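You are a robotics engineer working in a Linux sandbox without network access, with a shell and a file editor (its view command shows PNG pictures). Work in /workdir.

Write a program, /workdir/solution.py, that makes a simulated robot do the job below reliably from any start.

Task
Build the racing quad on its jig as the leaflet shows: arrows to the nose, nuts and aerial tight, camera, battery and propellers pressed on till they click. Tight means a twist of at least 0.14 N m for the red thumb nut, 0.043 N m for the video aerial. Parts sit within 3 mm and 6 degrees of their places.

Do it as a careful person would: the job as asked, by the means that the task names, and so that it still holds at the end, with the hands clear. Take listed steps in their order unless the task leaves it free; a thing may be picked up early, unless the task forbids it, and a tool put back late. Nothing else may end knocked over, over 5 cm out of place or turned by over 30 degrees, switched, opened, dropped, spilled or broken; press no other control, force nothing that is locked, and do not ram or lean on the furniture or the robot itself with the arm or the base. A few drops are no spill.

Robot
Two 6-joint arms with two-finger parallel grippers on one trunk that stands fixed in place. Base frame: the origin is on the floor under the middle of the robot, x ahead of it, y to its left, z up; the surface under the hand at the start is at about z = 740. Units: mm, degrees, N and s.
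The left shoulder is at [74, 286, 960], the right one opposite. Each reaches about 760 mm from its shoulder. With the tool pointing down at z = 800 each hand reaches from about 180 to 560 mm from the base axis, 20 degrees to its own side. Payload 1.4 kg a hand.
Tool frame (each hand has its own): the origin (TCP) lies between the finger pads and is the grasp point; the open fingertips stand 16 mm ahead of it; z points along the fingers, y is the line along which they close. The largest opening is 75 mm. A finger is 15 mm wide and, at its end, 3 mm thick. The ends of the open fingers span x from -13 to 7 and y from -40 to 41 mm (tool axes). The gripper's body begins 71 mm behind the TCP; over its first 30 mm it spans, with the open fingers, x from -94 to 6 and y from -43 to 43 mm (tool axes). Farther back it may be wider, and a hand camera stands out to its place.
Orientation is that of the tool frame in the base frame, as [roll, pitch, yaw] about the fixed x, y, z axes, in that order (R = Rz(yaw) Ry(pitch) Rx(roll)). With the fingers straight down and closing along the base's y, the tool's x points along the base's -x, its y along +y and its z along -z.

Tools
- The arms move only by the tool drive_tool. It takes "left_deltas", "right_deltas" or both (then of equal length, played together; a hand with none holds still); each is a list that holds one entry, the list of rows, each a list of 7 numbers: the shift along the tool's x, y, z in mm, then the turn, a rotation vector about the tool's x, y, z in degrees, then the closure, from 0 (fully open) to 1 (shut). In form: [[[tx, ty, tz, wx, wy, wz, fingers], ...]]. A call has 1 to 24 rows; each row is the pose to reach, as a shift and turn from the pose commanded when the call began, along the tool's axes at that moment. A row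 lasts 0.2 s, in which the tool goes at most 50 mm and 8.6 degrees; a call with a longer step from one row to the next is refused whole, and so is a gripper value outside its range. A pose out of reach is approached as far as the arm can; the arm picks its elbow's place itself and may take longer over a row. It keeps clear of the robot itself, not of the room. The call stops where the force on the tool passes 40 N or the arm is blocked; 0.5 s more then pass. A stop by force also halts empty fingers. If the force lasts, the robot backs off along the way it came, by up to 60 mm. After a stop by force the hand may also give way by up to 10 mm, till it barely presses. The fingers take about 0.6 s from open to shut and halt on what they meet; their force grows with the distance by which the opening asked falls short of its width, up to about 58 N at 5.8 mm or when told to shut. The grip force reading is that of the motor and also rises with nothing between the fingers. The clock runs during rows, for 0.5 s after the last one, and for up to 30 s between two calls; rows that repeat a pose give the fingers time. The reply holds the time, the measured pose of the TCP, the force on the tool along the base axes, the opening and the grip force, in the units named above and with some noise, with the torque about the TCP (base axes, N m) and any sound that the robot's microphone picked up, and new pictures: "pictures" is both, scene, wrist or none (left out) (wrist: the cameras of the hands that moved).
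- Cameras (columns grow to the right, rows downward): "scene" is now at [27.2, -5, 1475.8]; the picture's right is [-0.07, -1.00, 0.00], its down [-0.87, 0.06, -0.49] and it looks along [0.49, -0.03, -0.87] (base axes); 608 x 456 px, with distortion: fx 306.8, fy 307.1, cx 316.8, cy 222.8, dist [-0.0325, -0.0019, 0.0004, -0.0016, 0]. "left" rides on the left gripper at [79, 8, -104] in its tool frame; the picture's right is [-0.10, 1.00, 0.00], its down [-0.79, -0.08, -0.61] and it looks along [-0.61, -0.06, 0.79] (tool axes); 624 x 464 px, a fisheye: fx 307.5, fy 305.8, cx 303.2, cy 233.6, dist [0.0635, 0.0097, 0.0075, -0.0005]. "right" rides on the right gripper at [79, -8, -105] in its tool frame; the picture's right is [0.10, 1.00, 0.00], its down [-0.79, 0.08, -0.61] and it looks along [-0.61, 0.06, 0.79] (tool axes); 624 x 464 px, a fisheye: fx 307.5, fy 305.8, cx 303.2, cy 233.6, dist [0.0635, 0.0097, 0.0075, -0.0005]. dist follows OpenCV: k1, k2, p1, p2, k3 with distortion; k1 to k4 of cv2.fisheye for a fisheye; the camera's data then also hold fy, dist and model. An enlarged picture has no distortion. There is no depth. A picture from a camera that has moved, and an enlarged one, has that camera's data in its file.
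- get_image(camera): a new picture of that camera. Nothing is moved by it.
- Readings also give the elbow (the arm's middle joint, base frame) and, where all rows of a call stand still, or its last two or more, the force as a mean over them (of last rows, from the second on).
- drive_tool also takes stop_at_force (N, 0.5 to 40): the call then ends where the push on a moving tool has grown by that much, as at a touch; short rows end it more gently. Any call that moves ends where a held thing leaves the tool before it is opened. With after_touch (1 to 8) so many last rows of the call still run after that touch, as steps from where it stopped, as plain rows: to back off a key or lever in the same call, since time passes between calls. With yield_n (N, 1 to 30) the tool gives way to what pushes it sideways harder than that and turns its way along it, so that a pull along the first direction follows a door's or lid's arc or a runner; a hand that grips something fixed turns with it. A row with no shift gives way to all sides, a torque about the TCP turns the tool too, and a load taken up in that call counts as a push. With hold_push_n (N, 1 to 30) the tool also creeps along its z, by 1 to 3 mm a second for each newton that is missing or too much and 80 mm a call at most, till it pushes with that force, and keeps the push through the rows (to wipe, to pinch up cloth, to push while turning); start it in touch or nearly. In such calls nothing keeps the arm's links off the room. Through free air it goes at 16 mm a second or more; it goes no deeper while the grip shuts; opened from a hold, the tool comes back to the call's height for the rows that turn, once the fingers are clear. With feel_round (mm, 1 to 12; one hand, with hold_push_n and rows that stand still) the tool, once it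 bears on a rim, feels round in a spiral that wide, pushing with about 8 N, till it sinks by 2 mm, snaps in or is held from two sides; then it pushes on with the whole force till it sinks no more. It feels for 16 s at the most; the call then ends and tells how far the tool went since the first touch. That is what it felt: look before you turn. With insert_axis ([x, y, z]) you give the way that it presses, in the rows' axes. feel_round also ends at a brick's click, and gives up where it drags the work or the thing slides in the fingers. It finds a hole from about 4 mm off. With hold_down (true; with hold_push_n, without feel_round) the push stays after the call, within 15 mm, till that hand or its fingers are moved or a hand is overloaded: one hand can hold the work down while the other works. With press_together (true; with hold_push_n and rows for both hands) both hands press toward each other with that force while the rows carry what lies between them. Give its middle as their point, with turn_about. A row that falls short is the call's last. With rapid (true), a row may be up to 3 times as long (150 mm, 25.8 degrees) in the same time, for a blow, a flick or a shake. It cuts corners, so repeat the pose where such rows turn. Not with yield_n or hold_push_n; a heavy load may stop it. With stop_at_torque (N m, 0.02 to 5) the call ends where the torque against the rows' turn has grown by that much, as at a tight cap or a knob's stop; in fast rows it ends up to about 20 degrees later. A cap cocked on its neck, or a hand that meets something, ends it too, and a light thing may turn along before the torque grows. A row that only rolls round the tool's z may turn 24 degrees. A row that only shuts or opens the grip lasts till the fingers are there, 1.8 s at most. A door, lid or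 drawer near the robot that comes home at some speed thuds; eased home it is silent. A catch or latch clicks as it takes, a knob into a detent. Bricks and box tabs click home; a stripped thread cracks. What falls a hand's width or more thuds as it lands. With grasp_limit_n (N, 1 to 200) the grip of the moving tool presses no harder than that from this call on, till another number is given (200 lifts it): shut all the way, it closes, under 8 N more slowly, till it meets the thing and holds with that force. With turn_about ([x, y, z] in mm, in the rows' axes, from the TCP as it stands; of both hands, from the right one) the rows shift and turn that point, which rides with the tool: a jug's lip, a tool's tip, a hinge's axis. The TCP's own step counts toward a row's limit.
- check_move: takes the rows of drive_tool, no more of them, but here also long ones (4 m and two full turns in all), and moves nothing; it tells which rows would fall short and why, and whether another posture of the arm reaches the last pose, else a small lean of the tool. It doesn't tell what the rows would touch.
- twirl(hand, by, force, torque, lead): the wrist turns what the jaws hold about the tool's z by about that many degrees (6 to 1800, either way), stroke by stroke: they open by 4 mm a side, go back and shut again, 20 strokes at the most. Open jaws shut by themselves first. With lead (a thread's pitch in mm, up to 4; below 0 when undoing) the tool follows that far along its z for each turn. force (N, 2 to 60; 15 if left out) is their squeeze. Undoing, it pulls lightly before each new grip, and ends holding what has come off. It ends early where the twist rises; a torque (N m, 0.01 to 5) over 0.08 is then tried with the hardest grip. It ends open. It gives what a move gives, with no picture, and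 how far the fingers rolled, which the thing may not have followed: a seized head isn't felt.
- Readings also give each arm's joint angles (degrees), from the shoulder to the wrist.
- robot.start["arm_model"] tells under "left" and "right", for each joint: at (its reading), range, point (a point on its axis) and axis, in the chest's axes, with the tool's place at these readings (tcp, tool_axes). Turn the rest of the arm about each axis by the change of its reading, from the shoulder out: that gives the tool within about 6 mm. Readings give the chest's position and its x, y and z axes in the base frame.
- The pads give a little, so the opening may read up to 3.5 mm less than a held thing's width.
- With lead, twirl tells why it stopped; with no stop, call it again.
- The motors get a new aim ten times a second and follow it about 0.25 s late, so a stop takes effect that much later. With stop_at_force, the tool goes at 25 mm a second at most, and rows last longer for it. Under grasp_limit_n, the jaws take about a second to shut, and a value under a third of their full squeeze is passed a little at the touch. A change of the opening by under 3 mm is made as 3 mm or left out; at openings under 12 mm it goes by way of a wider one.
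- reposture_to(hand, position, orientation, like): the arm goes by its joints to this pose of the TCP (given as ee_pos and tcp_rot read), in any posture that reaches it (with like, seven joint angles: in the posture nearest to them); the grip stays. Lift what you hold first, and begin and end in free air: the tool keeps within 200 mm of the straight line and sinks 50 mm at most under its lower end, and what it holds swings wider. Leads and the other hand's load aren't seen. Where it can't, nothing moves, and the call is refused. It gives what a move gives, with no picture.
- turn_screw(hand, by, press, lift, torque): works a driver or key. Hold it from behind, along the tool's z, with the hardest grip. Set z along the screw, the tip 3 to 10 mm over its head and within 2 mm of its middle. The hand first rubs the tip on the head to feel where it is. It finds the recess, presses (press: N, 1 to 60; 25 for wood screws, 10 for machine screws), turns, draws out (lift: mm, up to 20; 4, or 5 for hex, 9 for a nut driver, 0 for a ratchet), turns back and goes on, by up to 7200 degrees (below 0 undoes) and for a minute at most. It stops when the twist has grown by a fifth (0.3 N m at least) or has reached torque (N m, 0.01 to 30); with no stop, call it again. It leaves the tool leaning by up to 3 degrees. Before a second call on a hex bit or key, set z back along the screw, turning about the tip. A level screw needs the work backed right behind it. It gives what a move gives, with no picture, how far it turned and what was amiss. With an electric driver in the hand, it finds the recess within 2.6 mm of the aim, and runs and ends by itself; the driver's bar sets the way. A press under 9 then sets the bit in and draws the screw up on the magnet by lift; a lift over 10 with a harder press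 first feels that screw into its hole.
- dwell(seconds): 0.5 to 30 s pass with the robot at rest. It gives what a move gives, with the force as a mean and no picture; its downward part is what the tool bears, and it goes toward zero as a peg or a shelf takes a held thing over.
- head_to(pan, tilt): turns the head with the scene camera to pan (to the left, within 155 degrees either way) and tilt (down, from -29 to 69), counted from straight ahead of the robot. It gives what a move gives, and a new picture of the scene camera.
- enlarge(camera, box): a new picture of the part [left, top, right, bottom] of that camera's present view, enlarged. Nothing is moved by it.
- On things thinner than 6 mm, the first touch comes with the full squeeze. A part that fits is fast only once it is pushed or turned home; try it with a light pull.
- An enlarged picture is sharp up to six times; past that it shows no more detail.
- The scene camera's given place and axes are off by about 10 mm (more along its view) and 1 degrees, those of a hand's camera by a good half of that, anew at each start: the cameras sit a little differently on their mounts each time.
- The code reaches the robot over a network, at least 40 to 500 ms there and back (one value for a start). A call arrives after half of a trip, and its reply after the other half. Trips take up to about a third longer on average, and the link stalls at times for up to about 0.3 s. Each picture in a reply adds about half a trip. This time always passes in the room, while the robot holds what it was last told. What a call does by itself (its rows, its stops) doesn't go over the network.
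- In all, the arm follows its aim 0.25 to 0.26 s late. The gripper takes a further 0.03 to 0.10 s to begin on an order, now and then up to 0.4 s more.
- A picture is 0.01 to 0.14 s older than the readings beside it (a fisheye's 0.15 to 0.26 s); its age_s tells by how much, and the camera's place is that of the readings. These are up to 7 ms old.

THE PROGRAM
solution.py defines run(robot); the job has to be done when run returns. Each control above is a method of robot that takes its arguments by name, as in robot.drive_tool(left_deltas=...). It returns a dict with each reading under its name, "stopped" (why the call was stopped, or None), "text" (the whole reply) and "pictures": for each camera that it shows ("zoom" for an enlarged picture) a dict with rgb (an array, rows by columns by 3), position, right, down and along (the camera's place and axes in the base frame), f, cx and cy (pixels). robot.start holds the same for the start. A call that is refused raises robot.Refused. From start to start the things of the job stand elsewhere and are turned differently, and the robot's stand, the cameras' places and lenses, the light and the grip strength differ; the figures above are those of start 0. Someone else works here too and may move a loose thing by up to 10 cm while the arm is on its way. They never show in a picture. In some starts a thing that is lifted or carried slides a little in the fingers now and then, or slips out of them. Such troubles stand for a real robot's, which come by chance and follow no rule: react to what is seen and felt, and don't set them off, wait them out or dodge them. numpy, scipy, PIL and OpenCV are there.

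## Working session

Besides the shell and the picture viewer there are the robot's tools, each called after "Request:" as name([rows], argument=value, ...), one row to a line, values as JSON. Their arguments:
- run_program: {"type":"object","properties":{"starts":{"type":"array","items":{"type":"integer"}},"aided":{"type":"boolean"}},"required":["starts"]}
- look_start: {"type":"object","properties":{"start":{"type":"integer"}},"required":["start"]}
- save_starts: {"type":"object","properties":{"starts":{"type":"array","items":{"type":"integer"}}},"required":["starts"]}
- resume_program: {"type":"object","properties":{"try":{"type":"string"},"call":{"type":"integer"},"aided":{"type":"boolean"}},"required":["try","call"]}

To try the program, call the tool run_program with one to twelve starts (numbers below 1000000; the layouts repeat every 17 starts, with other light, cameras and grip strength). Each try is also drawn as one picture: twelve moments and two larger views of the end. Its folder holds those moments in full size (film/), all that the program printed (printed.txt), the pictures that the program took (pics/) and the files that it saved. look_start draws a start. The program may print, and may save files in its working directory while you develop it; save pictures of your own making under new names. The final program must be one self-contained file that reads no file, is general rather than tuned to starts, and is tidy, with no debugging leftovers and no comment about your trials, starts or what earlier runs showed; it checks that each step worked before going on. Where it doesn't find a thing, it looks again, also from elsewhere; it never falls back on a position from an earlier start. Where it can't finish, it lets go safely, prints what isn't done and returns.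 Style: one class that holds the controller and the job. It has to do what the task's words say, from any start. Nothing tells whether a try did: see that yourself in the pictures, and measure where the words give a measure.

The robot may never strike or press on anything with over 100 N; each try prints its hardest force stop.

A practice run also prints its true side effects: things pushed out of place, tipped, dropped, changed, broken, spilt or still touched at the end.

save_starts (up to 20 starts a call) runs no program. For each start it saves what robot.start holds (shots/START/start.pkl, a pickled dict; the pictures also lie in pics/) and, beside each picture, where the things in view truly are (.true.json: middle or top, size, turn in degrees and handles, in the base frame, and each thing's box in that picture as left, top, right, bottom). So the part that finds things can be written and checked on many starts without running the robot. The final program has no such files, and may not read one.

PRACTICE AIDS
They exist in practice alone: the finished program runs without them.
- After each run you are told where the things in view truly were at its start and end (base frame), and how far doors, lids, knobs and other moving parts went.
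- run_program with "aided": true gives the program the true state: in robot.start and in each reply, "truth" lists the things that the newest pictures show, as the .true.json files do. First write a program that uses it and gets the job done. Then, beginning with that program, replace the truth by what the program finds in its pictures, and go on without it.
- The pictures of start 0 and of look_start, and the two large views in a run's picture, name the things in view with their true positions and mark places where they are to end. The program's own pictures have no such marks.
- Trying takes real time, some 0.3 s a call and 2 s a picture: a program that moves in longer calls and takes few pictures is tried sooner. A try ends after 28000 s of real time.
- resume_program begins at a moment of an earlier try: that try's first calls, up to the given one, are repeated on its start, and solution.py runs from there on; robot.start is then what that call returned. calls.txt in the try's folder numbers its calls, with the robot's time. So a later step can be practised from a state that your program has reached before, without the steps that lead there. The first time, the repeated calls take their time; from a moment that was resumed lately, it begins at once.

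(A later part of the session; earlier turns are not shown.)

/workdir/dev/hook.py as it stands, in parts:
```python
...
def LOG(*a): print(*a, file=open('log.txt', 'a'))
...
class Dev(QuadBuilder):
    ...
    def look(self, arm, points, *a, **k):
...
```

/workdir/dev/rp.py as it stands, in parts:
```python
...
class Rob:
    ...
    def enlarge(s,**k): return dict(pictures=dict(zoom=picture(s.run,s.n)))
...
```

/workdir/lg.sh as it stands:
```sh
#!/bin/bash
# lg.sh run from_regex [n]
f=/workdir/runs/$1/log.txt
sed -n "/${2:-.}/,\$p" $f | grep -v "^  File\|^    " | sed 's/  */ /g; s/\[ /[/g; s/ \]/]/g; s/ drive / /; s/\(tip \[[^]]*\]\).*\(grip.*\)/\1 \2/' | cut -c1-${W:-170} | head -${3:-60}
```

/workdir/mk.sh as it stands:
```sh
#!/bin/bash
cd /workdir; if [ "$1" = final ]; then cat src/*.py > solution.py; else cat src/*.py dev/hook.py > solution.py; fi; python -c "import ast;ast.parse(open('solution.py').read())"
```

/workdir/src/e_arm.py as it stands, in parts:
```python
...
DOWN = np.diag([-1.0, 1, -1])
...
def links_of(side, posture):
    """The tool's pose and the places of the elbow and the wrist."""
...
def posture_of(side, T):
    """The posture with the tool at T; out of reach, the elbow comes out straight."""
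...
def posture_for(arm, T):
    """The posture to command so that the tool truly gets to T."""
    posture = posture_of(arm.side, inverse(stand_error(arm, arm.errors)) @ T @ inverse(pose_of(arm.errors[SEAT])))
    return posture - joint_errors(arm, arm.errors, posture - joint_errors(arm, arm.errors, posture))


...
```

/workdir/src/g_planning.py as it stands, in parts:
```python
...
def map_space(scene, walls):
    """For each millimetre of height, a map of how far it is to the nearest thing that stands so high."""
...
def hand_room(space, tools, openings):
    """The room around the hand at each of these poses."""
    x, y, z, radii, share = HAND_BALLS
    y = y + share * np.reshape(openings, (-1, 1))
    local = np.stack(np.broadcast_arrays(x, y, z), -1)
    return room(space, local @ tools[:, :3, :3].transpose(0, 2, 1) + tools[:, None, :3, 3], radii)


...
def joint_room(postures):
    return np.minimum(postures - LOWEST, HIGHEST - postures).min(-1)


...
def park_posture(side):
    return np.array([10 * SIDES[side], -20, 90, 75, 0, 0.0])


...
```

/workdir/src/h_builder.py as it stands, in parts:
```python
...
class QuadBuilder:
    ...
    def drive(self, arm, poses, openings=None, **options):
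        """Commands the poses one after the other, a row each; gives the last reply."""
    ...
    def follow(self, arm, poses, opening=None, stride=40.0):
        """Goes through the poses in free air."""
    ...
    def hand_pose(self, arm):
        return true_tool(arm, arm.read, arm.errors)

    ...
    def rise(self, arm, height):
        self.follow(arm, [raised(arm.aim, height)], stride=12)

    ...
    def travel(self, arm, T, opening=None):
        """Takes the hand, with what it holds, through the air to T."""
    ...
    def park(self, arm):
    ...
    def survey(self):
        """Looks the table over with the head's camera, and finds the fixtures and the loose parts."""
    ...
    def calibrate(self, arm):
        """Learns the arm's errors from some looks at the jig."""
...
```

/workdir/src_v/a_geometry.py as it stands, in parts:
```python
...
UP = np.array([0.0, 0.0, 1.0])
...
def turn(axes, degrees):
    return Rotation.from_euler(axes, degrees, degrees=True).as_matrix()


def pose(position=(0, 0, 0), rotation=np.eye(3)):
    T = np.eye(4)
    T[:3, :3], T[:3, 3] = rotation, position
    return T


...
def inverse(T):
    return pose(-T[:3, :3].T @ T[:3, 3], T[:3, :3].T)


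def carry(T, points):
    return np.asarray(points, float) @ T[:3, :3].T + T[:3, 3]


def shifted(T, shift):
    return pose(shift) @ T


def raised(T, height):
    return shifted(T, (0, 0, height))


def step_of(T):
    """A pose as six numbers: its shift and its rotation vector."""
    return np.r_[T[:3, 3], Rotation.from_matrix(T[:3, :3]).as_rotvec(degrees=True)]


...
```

View /workdir/v/a.png

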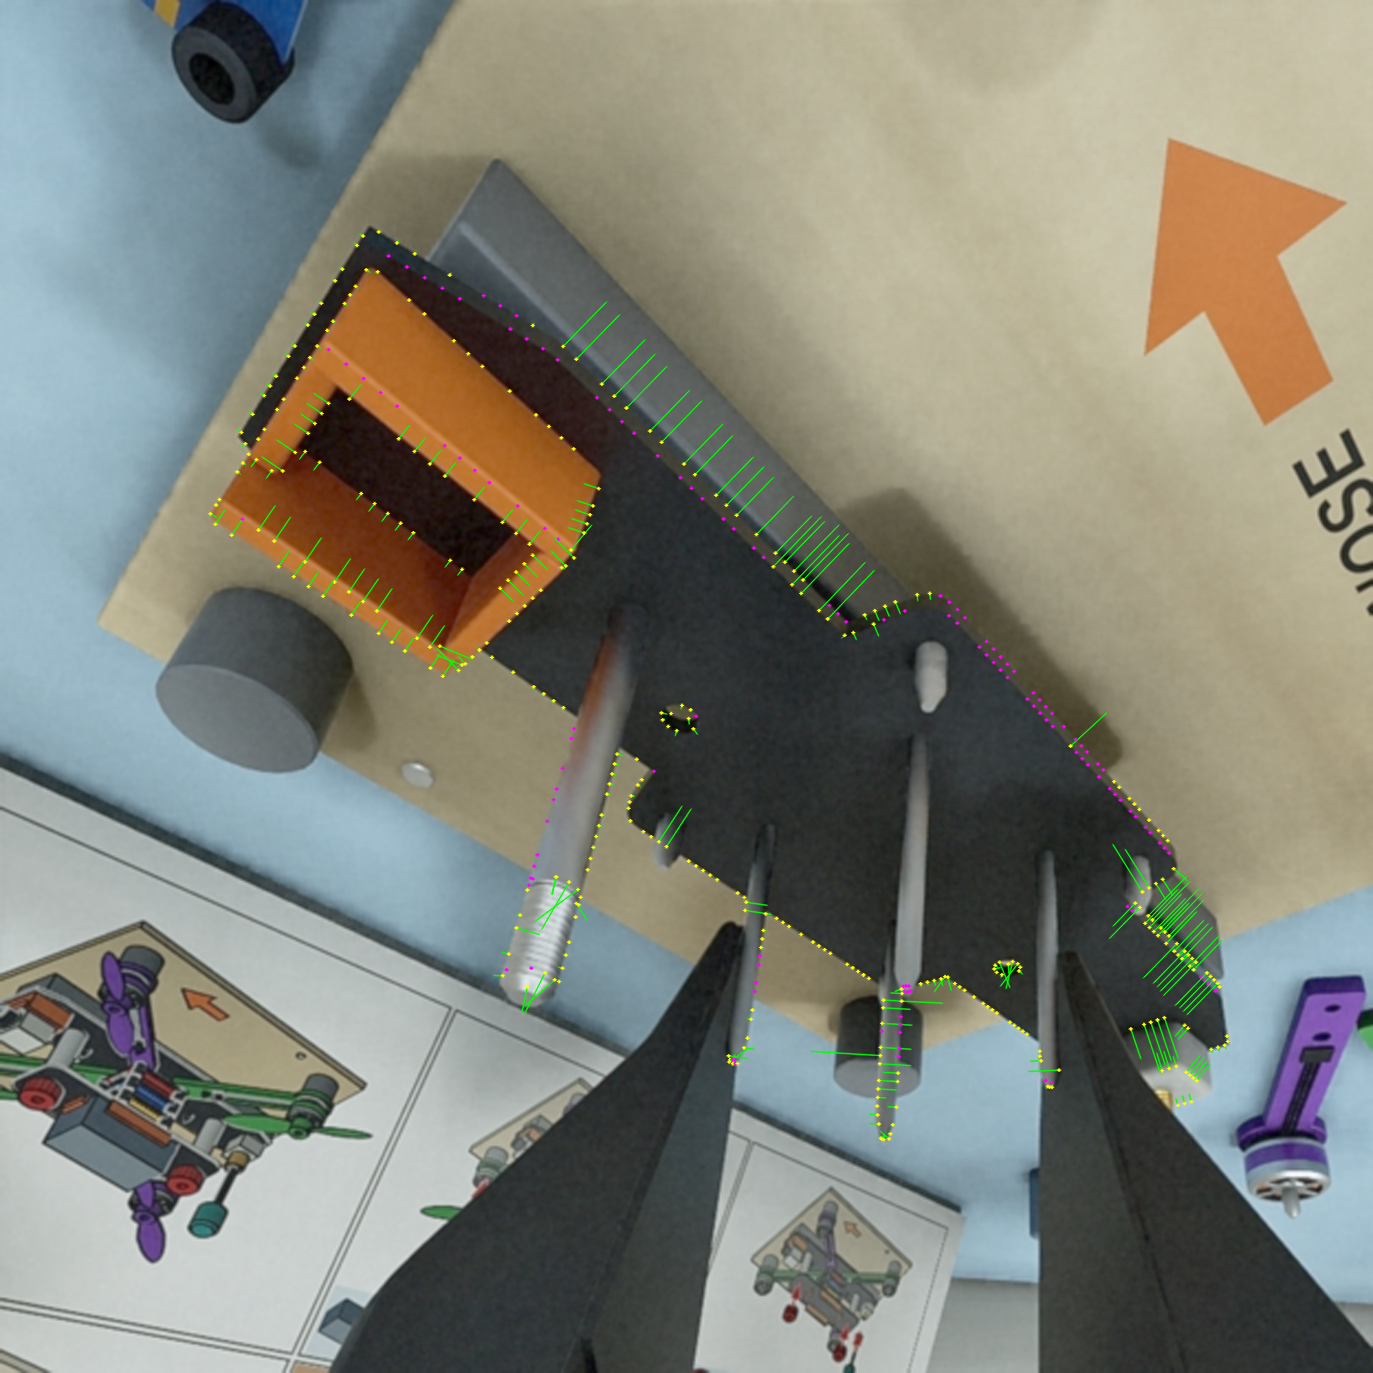

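```bash
cd /workdir && cat > dev/extra.py <<'E'
def _run(self):
    n=int(os.getcwd().split('start')[-1]);arm=self.arms[0]
    if n==9:
        for a in self.arms: self.park(a)
        def probe(name,R,P,d):
            rows=[[*step_of(inverse(arm.aim)@pose(np.array(P)+np.array(d)*k,R)).tolist(),.5] for k in range(24)]
            r=self.robot.check_move(left_deltas=[rows]);LOG(name,P,d,r['text'][:330].replace('\n',' | '))
        self.follow(arm,list(links_of('left',np.linspace(park_posture('left'),posture_of('left',pose((340,0,900),DOWN)),40))[0]))
        for z in (760,790,820,850,880): probe('cam',DOWN,(340,0,z),(-6,0,0))
        probe('roll90',turn('z',-90)@DOWN,(290,0,760),(-5,0,0))
        probe('roll-90',turn('z',-150)@DOWN,(290,-80,760),(-5,0,0))
        probe('neg25',DOWN@turn('y',25),(290,-80,760),(-5,0,0))
        probe('roll90 high',turn('z',-90)@DOWN,(290,0,880),(-5,0,0))
        probe('top',turn('z',-90)@DOWN,(130,0,990),(0,0,-5))
        return
    self.survey();self.calibrate(arm)
    m,nn=[w for w in self.walls if w[1][1]>.3][0];J=self.jig.T[:3,3];LOG('wall',m,nn,(m-J)@nn*1.414,J)
    along=np.cross(UP,nn);P=m+along*((np.array([400,600,0])-m)@along)
    def creep(d,F=3):
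        r=self.drive(arm,[arm.aim]*20,hold_push_n=F,insert_axis=(arm.aim[:3,:3].T@d).tolist());arm.aim=arm.read;return self.hand_pose(arm)
    for pitch in (55,25):
        R=turn('z',np.degrees(np.arctan2(nn[1],nn[0])))@DOWN@turn('y',-pitch)
        self.travel(arm,pose(P-(45 if pitch>50 else 85)*nn+UP*90,R),20);self.look(arm,[P-60*nn+along*90,P-180*nn-along*90])
        T=creep(nn);LOG('pitch',pitch,'tip',(carry(T,(-6.2,0,16))-m)@nn,'body',(carry(T,[(-94,43,-71),(-94,-43,-71)])-m)@nn)
        self.robot.get_image(camera='scene')
        self.follow(arm,[shifted(arm.aim,-60*nn)])
    sp=map_space(self.scene,self.walls);R=turn('z',40)@DOWN@turn('y',-66)
    c=[pose((x,y,740+48),R) for x in range(330,500,10) for y in range(400,700,10)]
    c=[T for T in c if joint_room(posture_for(arm,T))>3];g=hand_room(sp,raised(np.array(c),8),20);T=c[g.argmax()];LOG(g.max(),T[:3,3])
    self.travel(arm,raised(T,40));T=creep(-UP);LOG('cam z',(T@arm.mount)[2,3]-740,'nominal',carry(T,(79,8,-104))[2]-740,'tip',carry(T,(6,0,16))[2]-740,'pitch',np.degrees(np.arccos(-T[2,2])))
    self.robot.enlarge(camera='scene',box=[60,150,260,300]);self.rise(arm,50)
Dev.run=_run
E
./mk.sh
```

```text
(no output)
```

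Request:
run_program(starts=[9,2])

```text
start 9: the program ran to its end; ended at 10 s after 13 calls; force stops 0; side effects: none; picture: runs/012_start9/film.png
truly, at the start (base frame, mm): bottom plate middle [242.0, -206.0, 782.0], turned -90.0 degrees; green motor arm middle [217.0, 253.0, 755.0], turned 89.0 degrees; green motor arm middle [306.0, 203.0, 755.0], turned 77.0 degrees; purple motor arm middle [224.0, 4.0, 755.0], turned 173.0 degrees; purple motor arm middle [401.0, 240.0, 755.0], turned 90.0 degrees; red speed controller board middle [392.0, -265.0, 746.0], turned -58.0 degrees; blue flight controller board middle [325.0, -344.0, 746.0], turned 56.0 degrees; yellow video transmitter board middle [199.0, -86.0, 746.0], turned 31.0 degrees; top plate middle [327.0, -205.0, 759.0], turned -90.0 degrees; spacer sleeve middle [494.0, -135.0, 767.0], turned -90.0 degrees; spacer sleeve middle [494.0, -190.0, 767.0], turned -90.0 degrees; green push-on propeller middle [367.0, 386.0, 745.0], turned -96.0 degrees; green push-on propeller middle [247.0, 113.0, 745.0], turned 117.0 degrees; purple push-on propeller middle [348.0, 361.0, 745.0], turned -103.0 degrees; purple push-on propeller middle [299.0, 442.0, 745.0], turned -162.0 degrees; red thumb nut middle [265.0, -367.0, 747.0], turned 29.0 degrees
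truly, at the end (base frame, mm): bottom plate middle [242.0, -206.0, 782.0], turned -90.0 degrees; green motor arm middle [217.0, 253.0, 755.0], turned 89.0 degrees; green motor arm middle [306.0, 203.0, 755.0], turned 77.0 degrees; purple motor arm middle [224.0, 4.0, 755.0], turned 173.0 degrees; purple motor arm middle [401.0, 240.0, 755.0], turned 90.0 degrees; red speed controller board middle [392.0, -265.0, 746.0], turned -58.0 degrees; blue flight controller board middle [325.0, -344.0, 746.0], turned 56.0 degrees; yellow video transmitter board middle [199.0, -86.0, 746.0], turned 31.0 degrees; top plate middle [327.0, -205.0, 759.0], turned -90.0 degrees; spacer sleeve middle [494.0, -135.0, 767.0], turned -90.0 degrees; spacer sleeve middle [494.0, -190.0, 767.0], turned -90.0 degrees; green push-on propeller middle [367.0, 386.0, 745.0], turned -96.0 degrees; green push-on propeller middle [247.0, 113.0, 745.0], turned 117.0 degrees; purple push-on propeller middle [348.0, 361.0, 745.0], turned -103.0 degrees; purple push-on propeller middle [299.0, 442.0, 745.0], turned -162.0 degrees; red thumb nut middle [265.0, -367.0, 747.0], turned 29.0 degrees

start 2: the program ran to its end; ended at 55 s after 31 calls; force stops 0; side effects: none; picture: runs/012_start2/film.png
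truly, at the start (base frame, mm): bottom plate middle [313.0, -135.0, 782.0], turned -90.0 degrees; green motor arm middle [314.0, 187.0, 755.0], turned 100.0 degrees; green motor arm middle [443.0, 321.0, 755.0], turned 98.0 degrees; purple motor arm middle [374.0, 274.0, 755.0], turned 90.0 degrees; purple motor arm middle [472.0, 311.0, 755.0], turned 90.0 degrees; red speed controller board middle [350.0, -19.0, 746.0], turned -171.0 degrees; blue flight controller board middle [517.0, -94.0, 746.0], turned 144.0 degrees; yellow video transmitter board middle [297.0, 51.0, 746.0], turned 58.0 degrees; top plate middle [398.0, -134.0, 759.0], turned -90.0 degrees; spacer sleeve middle [565.0, -64.0, 767.0], turned -90.0 degrees; spacer sleeve middle [565.0, -119.0, 767.0], turned -90.0 degrees; green push-on propeller middle [473.0, 451.0, 745.0], turned -96.0 degrees; green push-on propeller middle [329.0, 355.0, 745.0], turned -157.0 degrees; purple push-on propeller middle [389.0, 485.0, 745.0], turned -103.0 degrees; purple push-on propeller middle [318.0, 512.0, 745.0], turned 52.0 degrees; red thumb nut middle [476.0, -218.0, 747.0], turned -81.0 degrees
truly, at the end (base frame, mm): bottom plate middle [313.0, -135.0, 782.0], turned -90.0 degrees; green motor arm middle [314.0, 187.0, 755.0], turned 100.0 degrees; green motor arm middle [443.0, 321.0, 755.0], turned 98.0 degrees; purple motor arm middle [374.0, 274.0, 755.0], turned 90.0 degrees; purple motor arm middle [472.0, 311.0, 755.0], turned 90.0 degrees; red speed controller board middle [350.0, -19.0, 746.0], turned -171.0 degrees; blue flight controller board middle [517.0, -94.0, 746.0], turned 144.0 degrees; yellow video transmitter board middle [297.0, 51.0, 746.0], turned 58.0 degrees;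 top plate middle [398.0, -134.0, 759.0], turned -90.0 degrees; spacer sleeve middle [565.0, -64.0, 767.0], turned -90.0 degrees; spacer sleeve middle [565.0, -119.0, 767.0], turned -90.0 degrees; green push-on propeller middle [473.0, 451.0, 745.0], turned -96.0 degrees; green push-on propeller middle [329.0, 355.0, 745.0], turned -157.0 degrees; purple push-on propeller middle [389.0, 485.0, 745.0], turned -103.0 degrees; purple push-on propeller middle [318.0, 512.0, 745.0], turned 52.0 degrees; red thumb nut middle [476.0, -218.0, 747.0], turned -81.0 degrees
```

```bash
cd /workdir && W=420 ./lg.sh 012_start9 cam;  W=330 ./lg.sh 012_start2 wall
```

```text
cam (340, 0, 760) (-6, 0, 0) every row is in reach
cam (340, 0, 790) (-6, 0, 0) every row is in reach
cam (340, 0, 820) (-6, 0, 0) every row is in reach
cam (340, 0, 850) (-6, 0, 0) every row is in reach
cam (340, 0, 880) (-6, 0, 0) every row is in reach
roll90 (290, 0, 760) (-5, 0, 0) left hand would fall short: row 15, 16, 17, 18, 19, 20, 21, 22, 23, 24 (row 15: the arm would meet the robot's body; short by 8.0 mm and 0.0 degrees; no clear posture reaches the last pose from here)
roll-90 (290, -80, 760) (-5, 0, 0) left hand would fall short: row 5, 6, 7, 8, 9, 10, 11, 12, 13, 14, 15, 16, 17, 18, 19, 20, 21, 22, 23, 24 (row 5: the arm would meet the robot's body; short by 6.0 mm and 0.0 degrees; no clear posture reaches the last pose from here)
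neg25 (290, -80, 760) (-5, 0, 0) every row is in reach
roll90 high (290, 0, 880) (-5, 0, 0) every row is in reach
top (130, 0, 990) (0, 0, -5) every row is in reach
wall [476.78 574.24 740.] [0.69 0.72 -0.] 500.19717374792424 [450.94 107.86 740.]
 18 l n15 [399.3 585.1 821.3] F [1. 1. -1.] o 20.4 g 0.0 
 19 LOOK f294 0.2s tip [-4.93 -4.05 -0.51 -0.19 0.27 0.1] grpr0.69 pupr0.80 ca0.79
 20 l n20 {'hold_push_n': 3, 'insert_axis': [-0.6079528419554937, 0.02906594745669362, 0.7934409320527166]} [425.1 612.2 824.5] F [-5. -5. 4.] o 20.4 g 0.1 
pitch 55 tip 1.5043517365578705 body [-17.4 -17.02]
 22 l n2 [387.5 574.5 821.7] F [2. 2. -1.] o 20.4 g 0.0 
 23 l n5 [377.9 565. 825.2] F [-1. -0. 0.] o 20.4 g 0.1 
 24 LOOK f330 0.1s tip [-0.24 -0.32 0.24 0.07 0.02 0.13] grpr0.68 pupr0.71 pupr0.86 ca0.82
 25 l n20 {'hold_push_n': 3, 'insert_axis': [-0.9218191681043227, 0.03810397508892743, 0.38574280083739326]} [383. 572.1 829.5] F [-4. -3. 0.] o 20.4 g 0.0 the left forearm leant on something, up to 24 N
pitch 25 tip -59.07899370896889 body [-11.07 -11.55]
 27 l n2 [358.2 545.5 820.] F [2. 1. -0.] o 20.4 g 0.0 the left forearm leant on something, up to 24 N
-32.0 [330. 580. 788.]
 28 l n7 [360. 596.5 815.] F [2. 1. -0.] o 20.4 g 0.0 
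 29 l n20 {'hold_push_n': 3, 'insert_axis': [0.8971515234528504, -0.014932182313288871, 0.4414704677524785]} [359.5 595.9 783.1] F [-2. -2. 7.] o 20.4 g 0.0 
cam z 15.843895999515553 nominal 15.184258235502625 tip 40.223577663167134 pitch 68.94016201815668
 31 l n5 [361.2 596.5 831.8] F [1. 1. 0.] o 20.4 g 0.1 
```

```bash
cd /workdir; ls; wc -l src/*.py dev/*.py; cat mk.sh lg.sh; cat dev/cfg.json
```

```text
dev
lg.sh
mk.sh
mont.py
pics
runs
shots
solution.py
src
src_v
start0
v
    84 src/a_geometry.py
   162 src/b_solids.py
   126 src/c_parts.py
    15 src/c_robot.py
   252 src/d_vision.py
   118 src/e_arm.py
   217 src/f_finding.py
   187 src/g_planning.py
    23 src/g_steps.py
   348 src/h_builder.py
    77 dev/ba.py
     6 dev/bake.py
    37 dev/e1.py
    41 dev/e2.py
    25 dev/e3.py
    22 dev/e4.py
    32 dev/extra.py
    32 dev/fake.py
    86 dev/hook.py
    82 dev/kin.py
    27 dev/lib.py
    16 dev/ortho.py
    40 dev/rp.py
    23 dev/t1.py
    13 dev/t10.py
    30 dev/t11.py
    13 dev/t12.py
    12 dev/t13.py
     6 dev/t14.py
    27 dev/t15.py
    14 dev/t16.py
    28 dev/t2.py
    19 dev/t3.py
    16 dev/t4.py
    20 dev/t5.py
    56 dev/t6.py
    17 dev/t7.py
    23 dev/t8.py
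     6 dev/t9.py
  2378 total
#!/bin/bash
cd /workdir; if [ "$1" = final ]; then cat src/*.py > solution.py; else cat src/*.py dev/hook.py > solution.py; fi; python -c "import ast;ast.parse(open('solution.py').read())"
#!/bin/bash
# lg.sh run from_regex [n]
f=/workdir/runs/$1/log.txt
sed -n "/${2:-.}/,\$p" $f | grep -v "^  File\|^    " | sed 's/  */ /g; s/\[ /[/g; s/ \]/]/g; s/ drive / /; s/\(tip \[[^]]*\]\).*\(grip.*\)/\1 \2/' | cut -c1-${W:-170} | head -${3:-60}
{"until":3}
```

```bash
cd /workdir; cat src/a_geometry.py src/b_solids.py src/c_parts.py src/c_robot.py
```

```text
"""Builds the racing quad on its jig.

Every part is known as a small solid model.  The head camera finds the parts; the hand
cameras fit the models to the edges in their pictures, which tells where a part lies, how
it sits in the fingers and where its seat is.  The same fits keep correcting the arms'
readings.  Lengths are in mm, angles in degrees, poses are 4 x 4 matrices.
"""
from types import SimpleNamespace as Record

import cv2
import numpy as np
from scipy.spatial import ConvexHull
from scipy.spatial.transform import Rotation

cv2.setNumThreads(1)

# ---------------------------------------------------------------- poses

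UP = np.array([0.0, 0.0, 1.0])
TABLE_Z = 740.0


def turn(axes, degrees):
    return Rotation.from_euler(axes, degrees, degrees=True).as_matrix()


def pose(position=(0, 0, 0), rotation=np.eye(3)):
    T = np.eye(4)
    T[:3, :3], T[:3, 3] = rotation, position
    return T


def flat(x, y, z, yaw=0.0):
    return pose((x, y, z), turn("z", yaw))


def inverse(T):
    return pose(-T[:3, :3].T @ T[:3, 3], T[:3, :3].T)


def carry(T, points):
    return np.asarray(points, float) @ T[:3, :3].T + T[:3, 3]


def shifted(T, shift):
    return pose(shift) @ T


def raised(T, height):
    return shifted(T, (0, 0, height))


def step_of(T):
    """A pose as six numbers: its shift and its rotation vector."""
    return np.r_[T[:3, 3], Rotation.from_matrix(T[:3, :3]).as_rotvec(degrees=True)]


def pose_of(step):
    return pose(step[:3], Rotation.from_rotvec(step[3:], degrees=True).as_matrix())


def yaw_of(T):
    return np.degrees(np.arctan2(T[1, 0], T[0, 0]))


def tilt_of(T):
    return np.degrees(np.arccos(np.clip(T[2, 2], -1, 1)))


def wrap(angle, period=360.0):
    return (angle + period / 2) % period - period / 2


def norm(v):
    return np.linalg.norm(v, axis=-1)


def unit(v):
    return v / np.maximum(norm(v), 1e-9)[..., None]


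def dot(a, b):
    return (a * b).sum(-1)


# ---------------------------------------------------------------- solid models
# A shape is a set of convex solids, pierced by upright holes.  Its edges are kept as rows of
# (centre, tangent, outward direction, radius of the rounding, reach of the rounding, side).


def edge_rows(points, tangent, normal_a, normal_b, bevel):
    points, tangent, normal_a, normal_b = np.broadcast_arrays(points, tangent, normal_a, normal_b)
    outward = unit(normal_a + normal_b)
    reach = dot(outward, normal_a)[:, None]
    centre = points - outward * bevel / reach
    return np.hstack([centre, tangent, outward, 0 * reach + bevel, reach, 0 * reach])


def along(a, b, spacing=1.5):
    count = max(1, round(norm(b - a) / spacing + 0.013))
    return a + (b - a) * ((np.arange(count) + 0.5) / count)[:, None]


def rim(x, y, radius, z, slope_a, slope_b, bevel=0.0):
    """A round edge between two faces whose normals are given as (outward, upward)."""
    count = max(12, round(4 * radius + 0.013))
    angle = np.arange(count) * 2 * np.pi / count
    out = np.c_[np.cos(angle), np.sin(angle), 0 * angle]
    return edge_rows(out * radius + (x, y, z), np.cross(UP, out), out * slope_a[0] + UP * slope_a[1],
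                     out * slope_b[0] + UP * slope_b[1], bevel)


def solid(corners, colour, edges):
    hull = ConvexHull(corners)
    faces = hull.equations[np.unique(hull.equations.round(4) + 0.0, axis=0, return_index=True)[1]]
    return Record(corners=np.asarray(corners, float), faces=faces, colour=colour, edges=edges)


def slab(outline, z0, z1, colour, bevel=0.0):
    """A convex outline, given anticlockwise, drawn up from z0 to z1."""
    foot = np.c_[outline, np.full(len(outline), z0)]
    top = foot + UP * (z1 - z0)
    tangents = unit(np.roll(foot, -1, 0) - foot)
    normals = np.cross(tangents, UP)
    edges = []
    for i in range(len(foot)):
        j = (i + 1) % len(foot)
        edges.append(edge_rows(along(top[i], top[j]), tangents[i], normals[i], UP, bevel))
        if z1 - z0 > 0.5:
            edges.append(edge_rows(along(foot[i], foot[j]), tangents[i], normals[i], -UP, bevel))
            edges.append(edge_rows(along(foot[j], top[j]), UP, normals[i], normals[j], bevel))
    return solid(np.vstack([foot, top]), colour, np.vstack(edges))


def box(x0, x1, y0, y1, z0, z1, colour, bevel=0.0):
    return slab([(x0, y0), (x1, y0), (x1, y1), (x0, y1)], z0, z1, colour, bevel)


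def rounded(half_x, half_y, radius):
    """The outline of a rectangle with round corners."""
    angles = np.radians([(quarter + t) * 90 for quarter in range(4) for t in (0, 0.25, 0.5, 0.75, 1)])
    signs = np.repeat([(1, 1), (-1, 1), (-1, -1), (1, -1)], 5, 0)
    return signs * (half_x - radius, half_y - radius) + radius * np.c_[np.cos(angles), np.sin(angles)]


def lathed(x, y, profile, colour, bevel=0.0):
    """A convex round body on an upright axis; the profile lists (radius, z) from below."""
    profile = np.array(profile, float)
    runs = unit(np.diff(profile, axis=0))
    slopes = [(0, -1), *np.c_[runs[:, 1], -runs[:, 0]], (0, 1)]
    edges = [rim(x, y, r, z, slopes[i], slopes[i + 1], bevel) for i, (r, z) in enumerate(profile)]
    for a, b in zip(profile, profile[1:]):
        edges += [[(x, y, z, 0, 0, 1, 0, 0, 0, r, 1, side) for r, z in along(a, b) for side in (-1, 1)]]
    sides = 16 if len(profile) < 3 else 12
    angle = np.arange(sides) * 2 * np.pi / sides
    corners = [(x + 1.01 * r * np.cos(a), y + 1.01 * r * np.sin(a), z) for r, z in profile for a in angle]
    return solid(corners, colour, np.vstack(edges))


def disc(x, y, radius, z0, z1, colour, bevel=0.0):
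    return lathed(x, y, [(radius, z0), (radius, z1)], colour, bevel)


def faceted(corners, colour, bevel=0.0):
    """The convex hull of some corners."""
    hull, edges = ConvexHull(corners), []
    for i, triangle in enumerate(hull.simplices):
        for k, j in enumerate(hull.neighbors[i]):
            normal_a, normal_b = hull.equations[[i, j], :3]
            if j > i and normal_a @ normal_b < 0.97:
                a, b = hull.points[np.delete(triangle, k)]
                edges.append(edge_rows(along(a, b, 1.0), unit(b - a), normal_a, normal_b, bevel))
    return solid(corners, colour, np.vstack(edges))


def moved(piece, T):
    edges = piece.edges.copy()
    edges[:, :3] = carry(T, edges[:, :3])
    edges[:, 3:6], edges[:, 6:9] = edges[:, 3:6] @ T[:3, :3].T, edges[:, 6:9] @ T[:3, :3].T
    return solid(carry(T, piece.corners), piece.colour, edges)


def arrow(x0, x1, x2, y, half_shaft, half_head, z, colour):
    """A printed arrow that points along x."""
    return [box(x0, x1, y - half_shaft, y + half_shaft, z - 0.3, z + 0.05, colour),
            slab([(x1, y - half_head), (x2, y), (x1, y + half_head)], z - 0.3, z + 0.05, colour)]


def shape(solids, holes=()):
    """Joins solids; a hole is (x, y, radius, foot z, top z)."""
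    faces = np.tile([0, 0, 0, -1.0], (len(solids), max(len(s.faces) for s in solids), 1))
    for k, s in enumerate(solids):
        faces[k, :len(s.faces)] = s.faces
    edges = [s.edges for s in solids]
    for x, y, radius, z0, z1 in holes:
        edges += [rim(x, y, radius, z1, (-1, 0), (0, 1)), rim(x, y, radius, z0, (-1, 0), (0, -1))]
    middles = np.array([(s.corners.min(0) + s.corners.max(0)) / 2 for s in solids])
    radii = np.array([norm(s.corners - m).max() for s, m in zip(solids, middles)])
    corners = np.vstack([s.corners for s in solids])
    middle = (corners.min(0) + corners.max(0)) / 2
    return Record(solids=solids, faces=faces, colours=np.array([s.colour for s in solids], float), holes=holes,
                  edges=np.vstack(edges), middles=middles, radii=radii, corners=corners, middle=middle,
                  radius=norm(corners - middle).max())


def cast(form, eye, rays):
    """How far each ray from the eye goes till it meets the shape, and the colour and normal there."""
    depth, colour, normal = np.full(len(rays), np.inf), np.zeros((len(rays), 3)), np.zeros((len(rays), 3))
    offsets = form.middles - eye
    ray, piece = np.nonzero(dot(offsets, offsets) - (rays @ offsets.T) ** 2 < form.radii ** 2)
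    if not len(ray):
        return depth, colour, normal
    faces, ways = form.faces[piece], rays[ray]
    rate = np.einsum("nkj,nj->nk", faces[..., :3], ways)
    rate[rate == 0] = 1e-12
    crossing = -(form.faces[..., :3] @ eye + form.faces[..., 3])[piece] / rate
    entries = np.where(rate < 0, crossing, -np.inf)
    face = entries.argmax(1)
    enter, leave = entries.max(1), np.where(rate > 0, crossing, np.inf).min(1)
    normals = faces[np.arange(len(ray)), face, :3]
    for x, y, radius, _, _ in form.holes:
        start = eye[:2] - (x, y)
        inside = norm(start + ways[:, :2] * np.maximum(enter, 0)[:, None]) < radius
        a, b = dot(ways[inside, :2], ways[inside, :2]) + 1e-12, ways[inside, :2] @ start
        enter[inside] = (np.sqrt(np.maximum(b * b - a * (start @ start - radius ** 2), 0)) - b) / a
        normals[inside] = -UP
    hits = np.nonzero((enter < leave) & (enter > 0))[0]
    hits = hits[np.argsort(-enter[hits])]
    depth[ray[hits]], colour[ray[hits]], normal[ray[hits]] = enter[hits], form.colours[piece[hits]], normals[hits]
    return depth, colour, normal


def edge_points(form, eye):
    """Where the shape's edges show from the eye: points, tangents, and which of them are outlines."""
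    centre, tangent, outward = form.edges[:, :3], form.edges[:, 3:6], form.edges[:, 6:9]
    radius, reach, side = form.edges[:, 9:].T
    sight = unit(centre - eye)
    across = unit(np.cross(tangent, sight))
    lean = dot(across, outward)
    across *= np.where(side != 0, side, np.sign(lean))[:, None]
    outline = (side != 0) | (np.abs(lean) > reach)
    points = centre + radius[:, None] * np.where(outline[:, None], across, outward)
    usable = (outline | (dot(outward, sight) < 0)) & (np.abs(dot(tangent, sight)) < 0.97)
    return Record(points=points, tangent=tangent, across=across, outline=outline, usable=usable,
                  bevel=np.where(side != 0, 0, radius), bulge=np.abs(side) * np.sqrt(2 * radius / (1.02 - dot(tangent, sight) ** 2)))


# ---------------------------------------------------------------- the kit
# Each part's frame has its origin on its underside, z up, and x towards the nose (an arm's: towards its motor).

TABLE_BLUE, WOOD, GREY, BLACK = (130, 168, 198), (182, 170, 136), (104, 111, 123), (28, 30, 33)
ORANGE, RED, BLUE, YELLOW = (190, 96, 40), (150, 30, 30), (30, 72, 155), (170, 138, 30)
GREEN, PURPLE, TEAL, BRASS = (48, 127, 58), (86, 45, 148), (26, 125, 132), (180, 128, 30)
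WHITE, SILVER, STEEL, DARK_STEEL = (195, 202, 207), (225, 228, 235), (172, 180, 192), (75, 80, 88)
SLATE, PIN = (88, 112, 142), (48, 51, 56)
CORNERS = ((1, 1), (-1, 1), (-1, -1), (1, -1))
STACK, STUD, SOCKET, MOTOR = 15.25, 52.0, -78.0, 83.1
LEAFLET_LEAN = 20


def jig_shape():
    return shape([
        box(-95, 95, -95, 95, 0, 6, WOOD, 0.5),
        box(-86, 86, -14, 14, 6, 22, GREY, 0.5),
        *[disc(74 * i, 74 * j, 11, 6, 24.5, GREY, 0.3) for i, j in CORNERS],
        *[lathed(38 * i, 8, [(2, 22), (2, 25.9), (0.9, 30.4)], GREY) for i in (-1, 1)],
        *arrow(8, 25, 42, -70, 4.4, 12.3, 6, ORANGE)])


def bottom_plate_shape():
    wing = [(34, 18), (31.8, 27.8), (30.2, 30.4), (27.5, 31)]
    wing += [(-x, y) for x, y in wing[::-1]]
    c0, c1, cw, ch, wall = 64.6, 89.6, 12.8, 16.2, 2.9
    x0, x1, x2, x3, e0, e1 = -88, -70, 75, 91, 12, 14
    return shape([
        slab([(x0, -e0), (x1, -19), (x2, -19), (x3, -e1), (x3, e1), (x2, 19), (x1, 19), (x0, e0)], 0, 2.5, BLACK),
        slab(wing + [(-x, -y) for x, y in wing], 0, 2.5, BLACK),
        *[lathed(STACK * i, STACK * j, [(1.5, 2.5), (1.5, 38.5), (0.65, 43.1)], PIN) for i, j in CORNERS],
        *[lathed(25.5 * i, 25.5 * j, [(2, 2.5), (2, 7.9), (0.8, 11.6)], PIN) for i, j in CORNERS],
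        *[disc(STUD * i, 0, 2.5, 2.5, 44.5, PIN) for i in (-1, 1)],
        *[lathed(STUD * i, 0, [(2.5, 44.5), (2.5, 55.3), (1.5, 56.8)], STEEL) for i in (-1, 1)],
        box(SOCKET - 8, SOCKET + 8, -9, 9, 2.5, 14.5, (135, 137, 138), 1.2),
        lathed(SOCKET, 0, [(3, 14.5), (3, 22.1), (2, 23.6)], BRASS),
        box(c0, c1, cw - wall, cw, 2.5, ch, ORANGE, 0.3), box(c0, c1, -cw, wall - cw, 2.5, ch, ORANGE, 0.3),
        box(c0, c0 + wall, wall - cw, cw - wall, 2.5, ch, ORANGE, 0.3),
        box(c1 - wall, c1, wall - cw, cw - wall, 2.5, 8.3, ORANGE, 0.3)],
        [(38 * i, 8, 2.4, 0, 2.5) for i in (-1, 1)])


def arm_shape(colour):
    return shape([
        box(-7, MOTOR - 10, -7, 7, 0, 5, colour, 0.3),
        disc(MOTOR, 0, 13.7, 0, 5, colour, 0.3),
        disc(MOTOR, 0, 11, 5, 8.5, DARK_STEEL),
        disc(MOTOR, 0, 12.5, 8.5, 10.6, STEEL), disc(MOTOR, 0, 12.5, 10.6, 16, colour),
        lathed(MOTOR, 0, [(12.5, 16), (12.5, 19.1), (11.9, 20)], STEEL),
        lathed(MOTOR, 0, [(2.4, 20), (2.4, 27.4), (1, 30)], (140, 144, 150)),
        box(19, 26, -4, 4, 5, 6.4, BLACK, 0.3),
        box(26, MOTOR - 10, -2.3, 2.3, 5, 6.8, BLACK, 0.6)],
        [(0, 0, 1.7, 0, 5), (14.45, 0, 2.2, 0, 5)])


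def board_shape(colour, ink):
    h, z0, z1, top = 18.2, 2.5, 4.1, 11.5
    return shape([
        slab(rounded(h, h, 3), z0, z1, colour),
        box(-10.6, 10.6, -10.2, 10.2, z1, top, colour, 0.5),
        *[disc(STACK * i, STACK * j, 3.55, 0, 12, BLACK, 0.3) for i, j in CORNERS],
        box(-17.2, -12.3, -6, 6, z1, 6.8, WHITE, 0.3), box(12.3, 17.2, -6, 6, z1, 6.8, BLACK, 0.3),
        *arrow(-8.6, 0, 8.7, 0, 2.3, 6.3, top, ink)],
        [(STACK * i, STACK * j, 1.9, 0, 12) for i, j in CORNERS])


def top_plate_shape():
    return shape([
        slab(rounded(63, 19, 8), 0, 2, BLACK),
        *[box(-22, 22, *sorted((16 * i, 19 * i)), 2, 11, ORANGE, 0.5) for i in (-1, 1)],
        *[box(*sorted((30.5 * i, 33.5 * i)), -9, 9, 2, 7, ORANGE, 0.5) for i in (-1, 1)]],
        [(STUD * i, 0, 3, 0, 2) for i in (-1, 1)])


def sleeve_shape():
    return shape([disc(0, 0, 6, 0, 42, SILVER, 0.5)], [(0, 0, 2.7, 0, 42)])


def nut_shape():
    return shape([disc(0, 0, 7.1, 0, 4.1, BLACK), disc(0, 0, 9.7, 4.1, 14, RED, 0.3)], [(0, 0, 2.8, 0, 14)])


def aerial_shape():
    z0, z1 = 11.5, 50.7
    return shape([disc(0, 0, 6, 0, z0, BRASS, 0.5), disc(0, 0, 2.7, z0, z1, BLACK),
                  lathed(0, 0, [(8.9, z1), (8.9, 66.6), (7.1, 68.6)], TEAL)])


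def camera_shape():
    lens = moved(disc(0, 0, 5.9, 9.6, 18.2, BLACK, 0.5), pose((0, 0, 18.1), turn("y", 90)))
    return shape([box(-9.6, 9.6, -9.6, 9.6, 0, 26.3, WHITE, 1.2), lens])


def battery_shape():
    l, w, z = 29.9, 15.5, 26
    return shape([box(-l, l, -w, w, 0, z, SLATE, 1.8), box(1.5 - l, l - 1.5, -10.9, -6.4, z - 0.3, z + 0.05, WHITE)])


def propeller_shape(colour, twist):
    stations = [(6, 3.2, 2.6), (14.9, 5.9, 2.9), (25.5, 6.9, 2.6),
                (39.4, 5.6, 1.6), (51.1, 1.3, 0.3)]
    blade = faceted([(x, w * i, 4.7 + h * i * twist + k) for x, w, h in stations for i in (-1, 1) for k in (-0.2, 0.2)], colour)
    return shape([disc(0, 0, 7, 0, 10, colour, 0.4), blade, moved(blade, flat(0, 0, 0, 180))], [(0, 0, 2.5, 0, 10)])


def tray_shape():
    return shape([box(-70, 70, -75, 75, 0, 4, WOOD, 0.5), *[box(x - 3.4, x + 3.4, -70, 70, 4, 14, WOOD, 0.5) for x in (-46.6, 46.6)]])


def rack_shape():
    return shape([box(-75, 75, -16, 16, 0, 6, WOOD, 0.5)])


def leaflet_shape():
    return shape([moved(box(0, 3, -205, 205, 0, 285, WHITE), pose(rotation=turn("y", LEAFLET_LEAN)))])


def make_forms():
    return {"jig": jig_shape(), "bottom plate": bottom_plate_shape(), "top plate": top_plate_shape(),
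            "green arm": arm_shape(GREEN), "purple arm": arm_shape(PURPLE),
            "red board": board_shape(RED, WHITE), "blue board": board_shape(BLUE, WHITE),
            "yellow board": board_shape(YELLOW, BLACK), "sleeve": sleeve_shape(), "nut": nut_shape(),
            "aerial": aerial_shape(), "camera": camera_shape(), "battery": battery_shape(),
            "green propeller": propeller_shape(GREEN, 1), "purple propeller": propeller_shape(PURPLE, -1),
            "tray": tray_shape(), "rack": rack_shape(), "leaflet": leaflet_shape()}


# ---------------------------------------------------------------- the robot's hand

# A finger's sections in the tool frame: z, back x, inner y, and the thickness in front and behind.
FINGER = np.array([(16, -6.2, 0, 2.7, 2.2), (-9.3, -27.1, 0.2, 7.1, 7.1), (-40, -56, 2.5, 19.4, 17.7), (-56, -90, 3, 24, 24)])


def hand_shape(opening):
    """The fingers and their rail."""
    rings = [[(6, inner, z), (6, front, z), (x, back, z), (x, inner, z)] for z, x, inner, front, back in FINGER]
    form = shape([faceted((np.array(a + b) + (0, opening / 2, 0)) * (1, side, 1), BLACK, 0.8)
                  for a, b in zip(rings, rings[1:]) for side in (1, -1)] + [box(-90, 0, -43, 43, -80, -57, BLACK)])
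    form.edges = form.edges[form.edges[:, 2] > -33]
    return form
```

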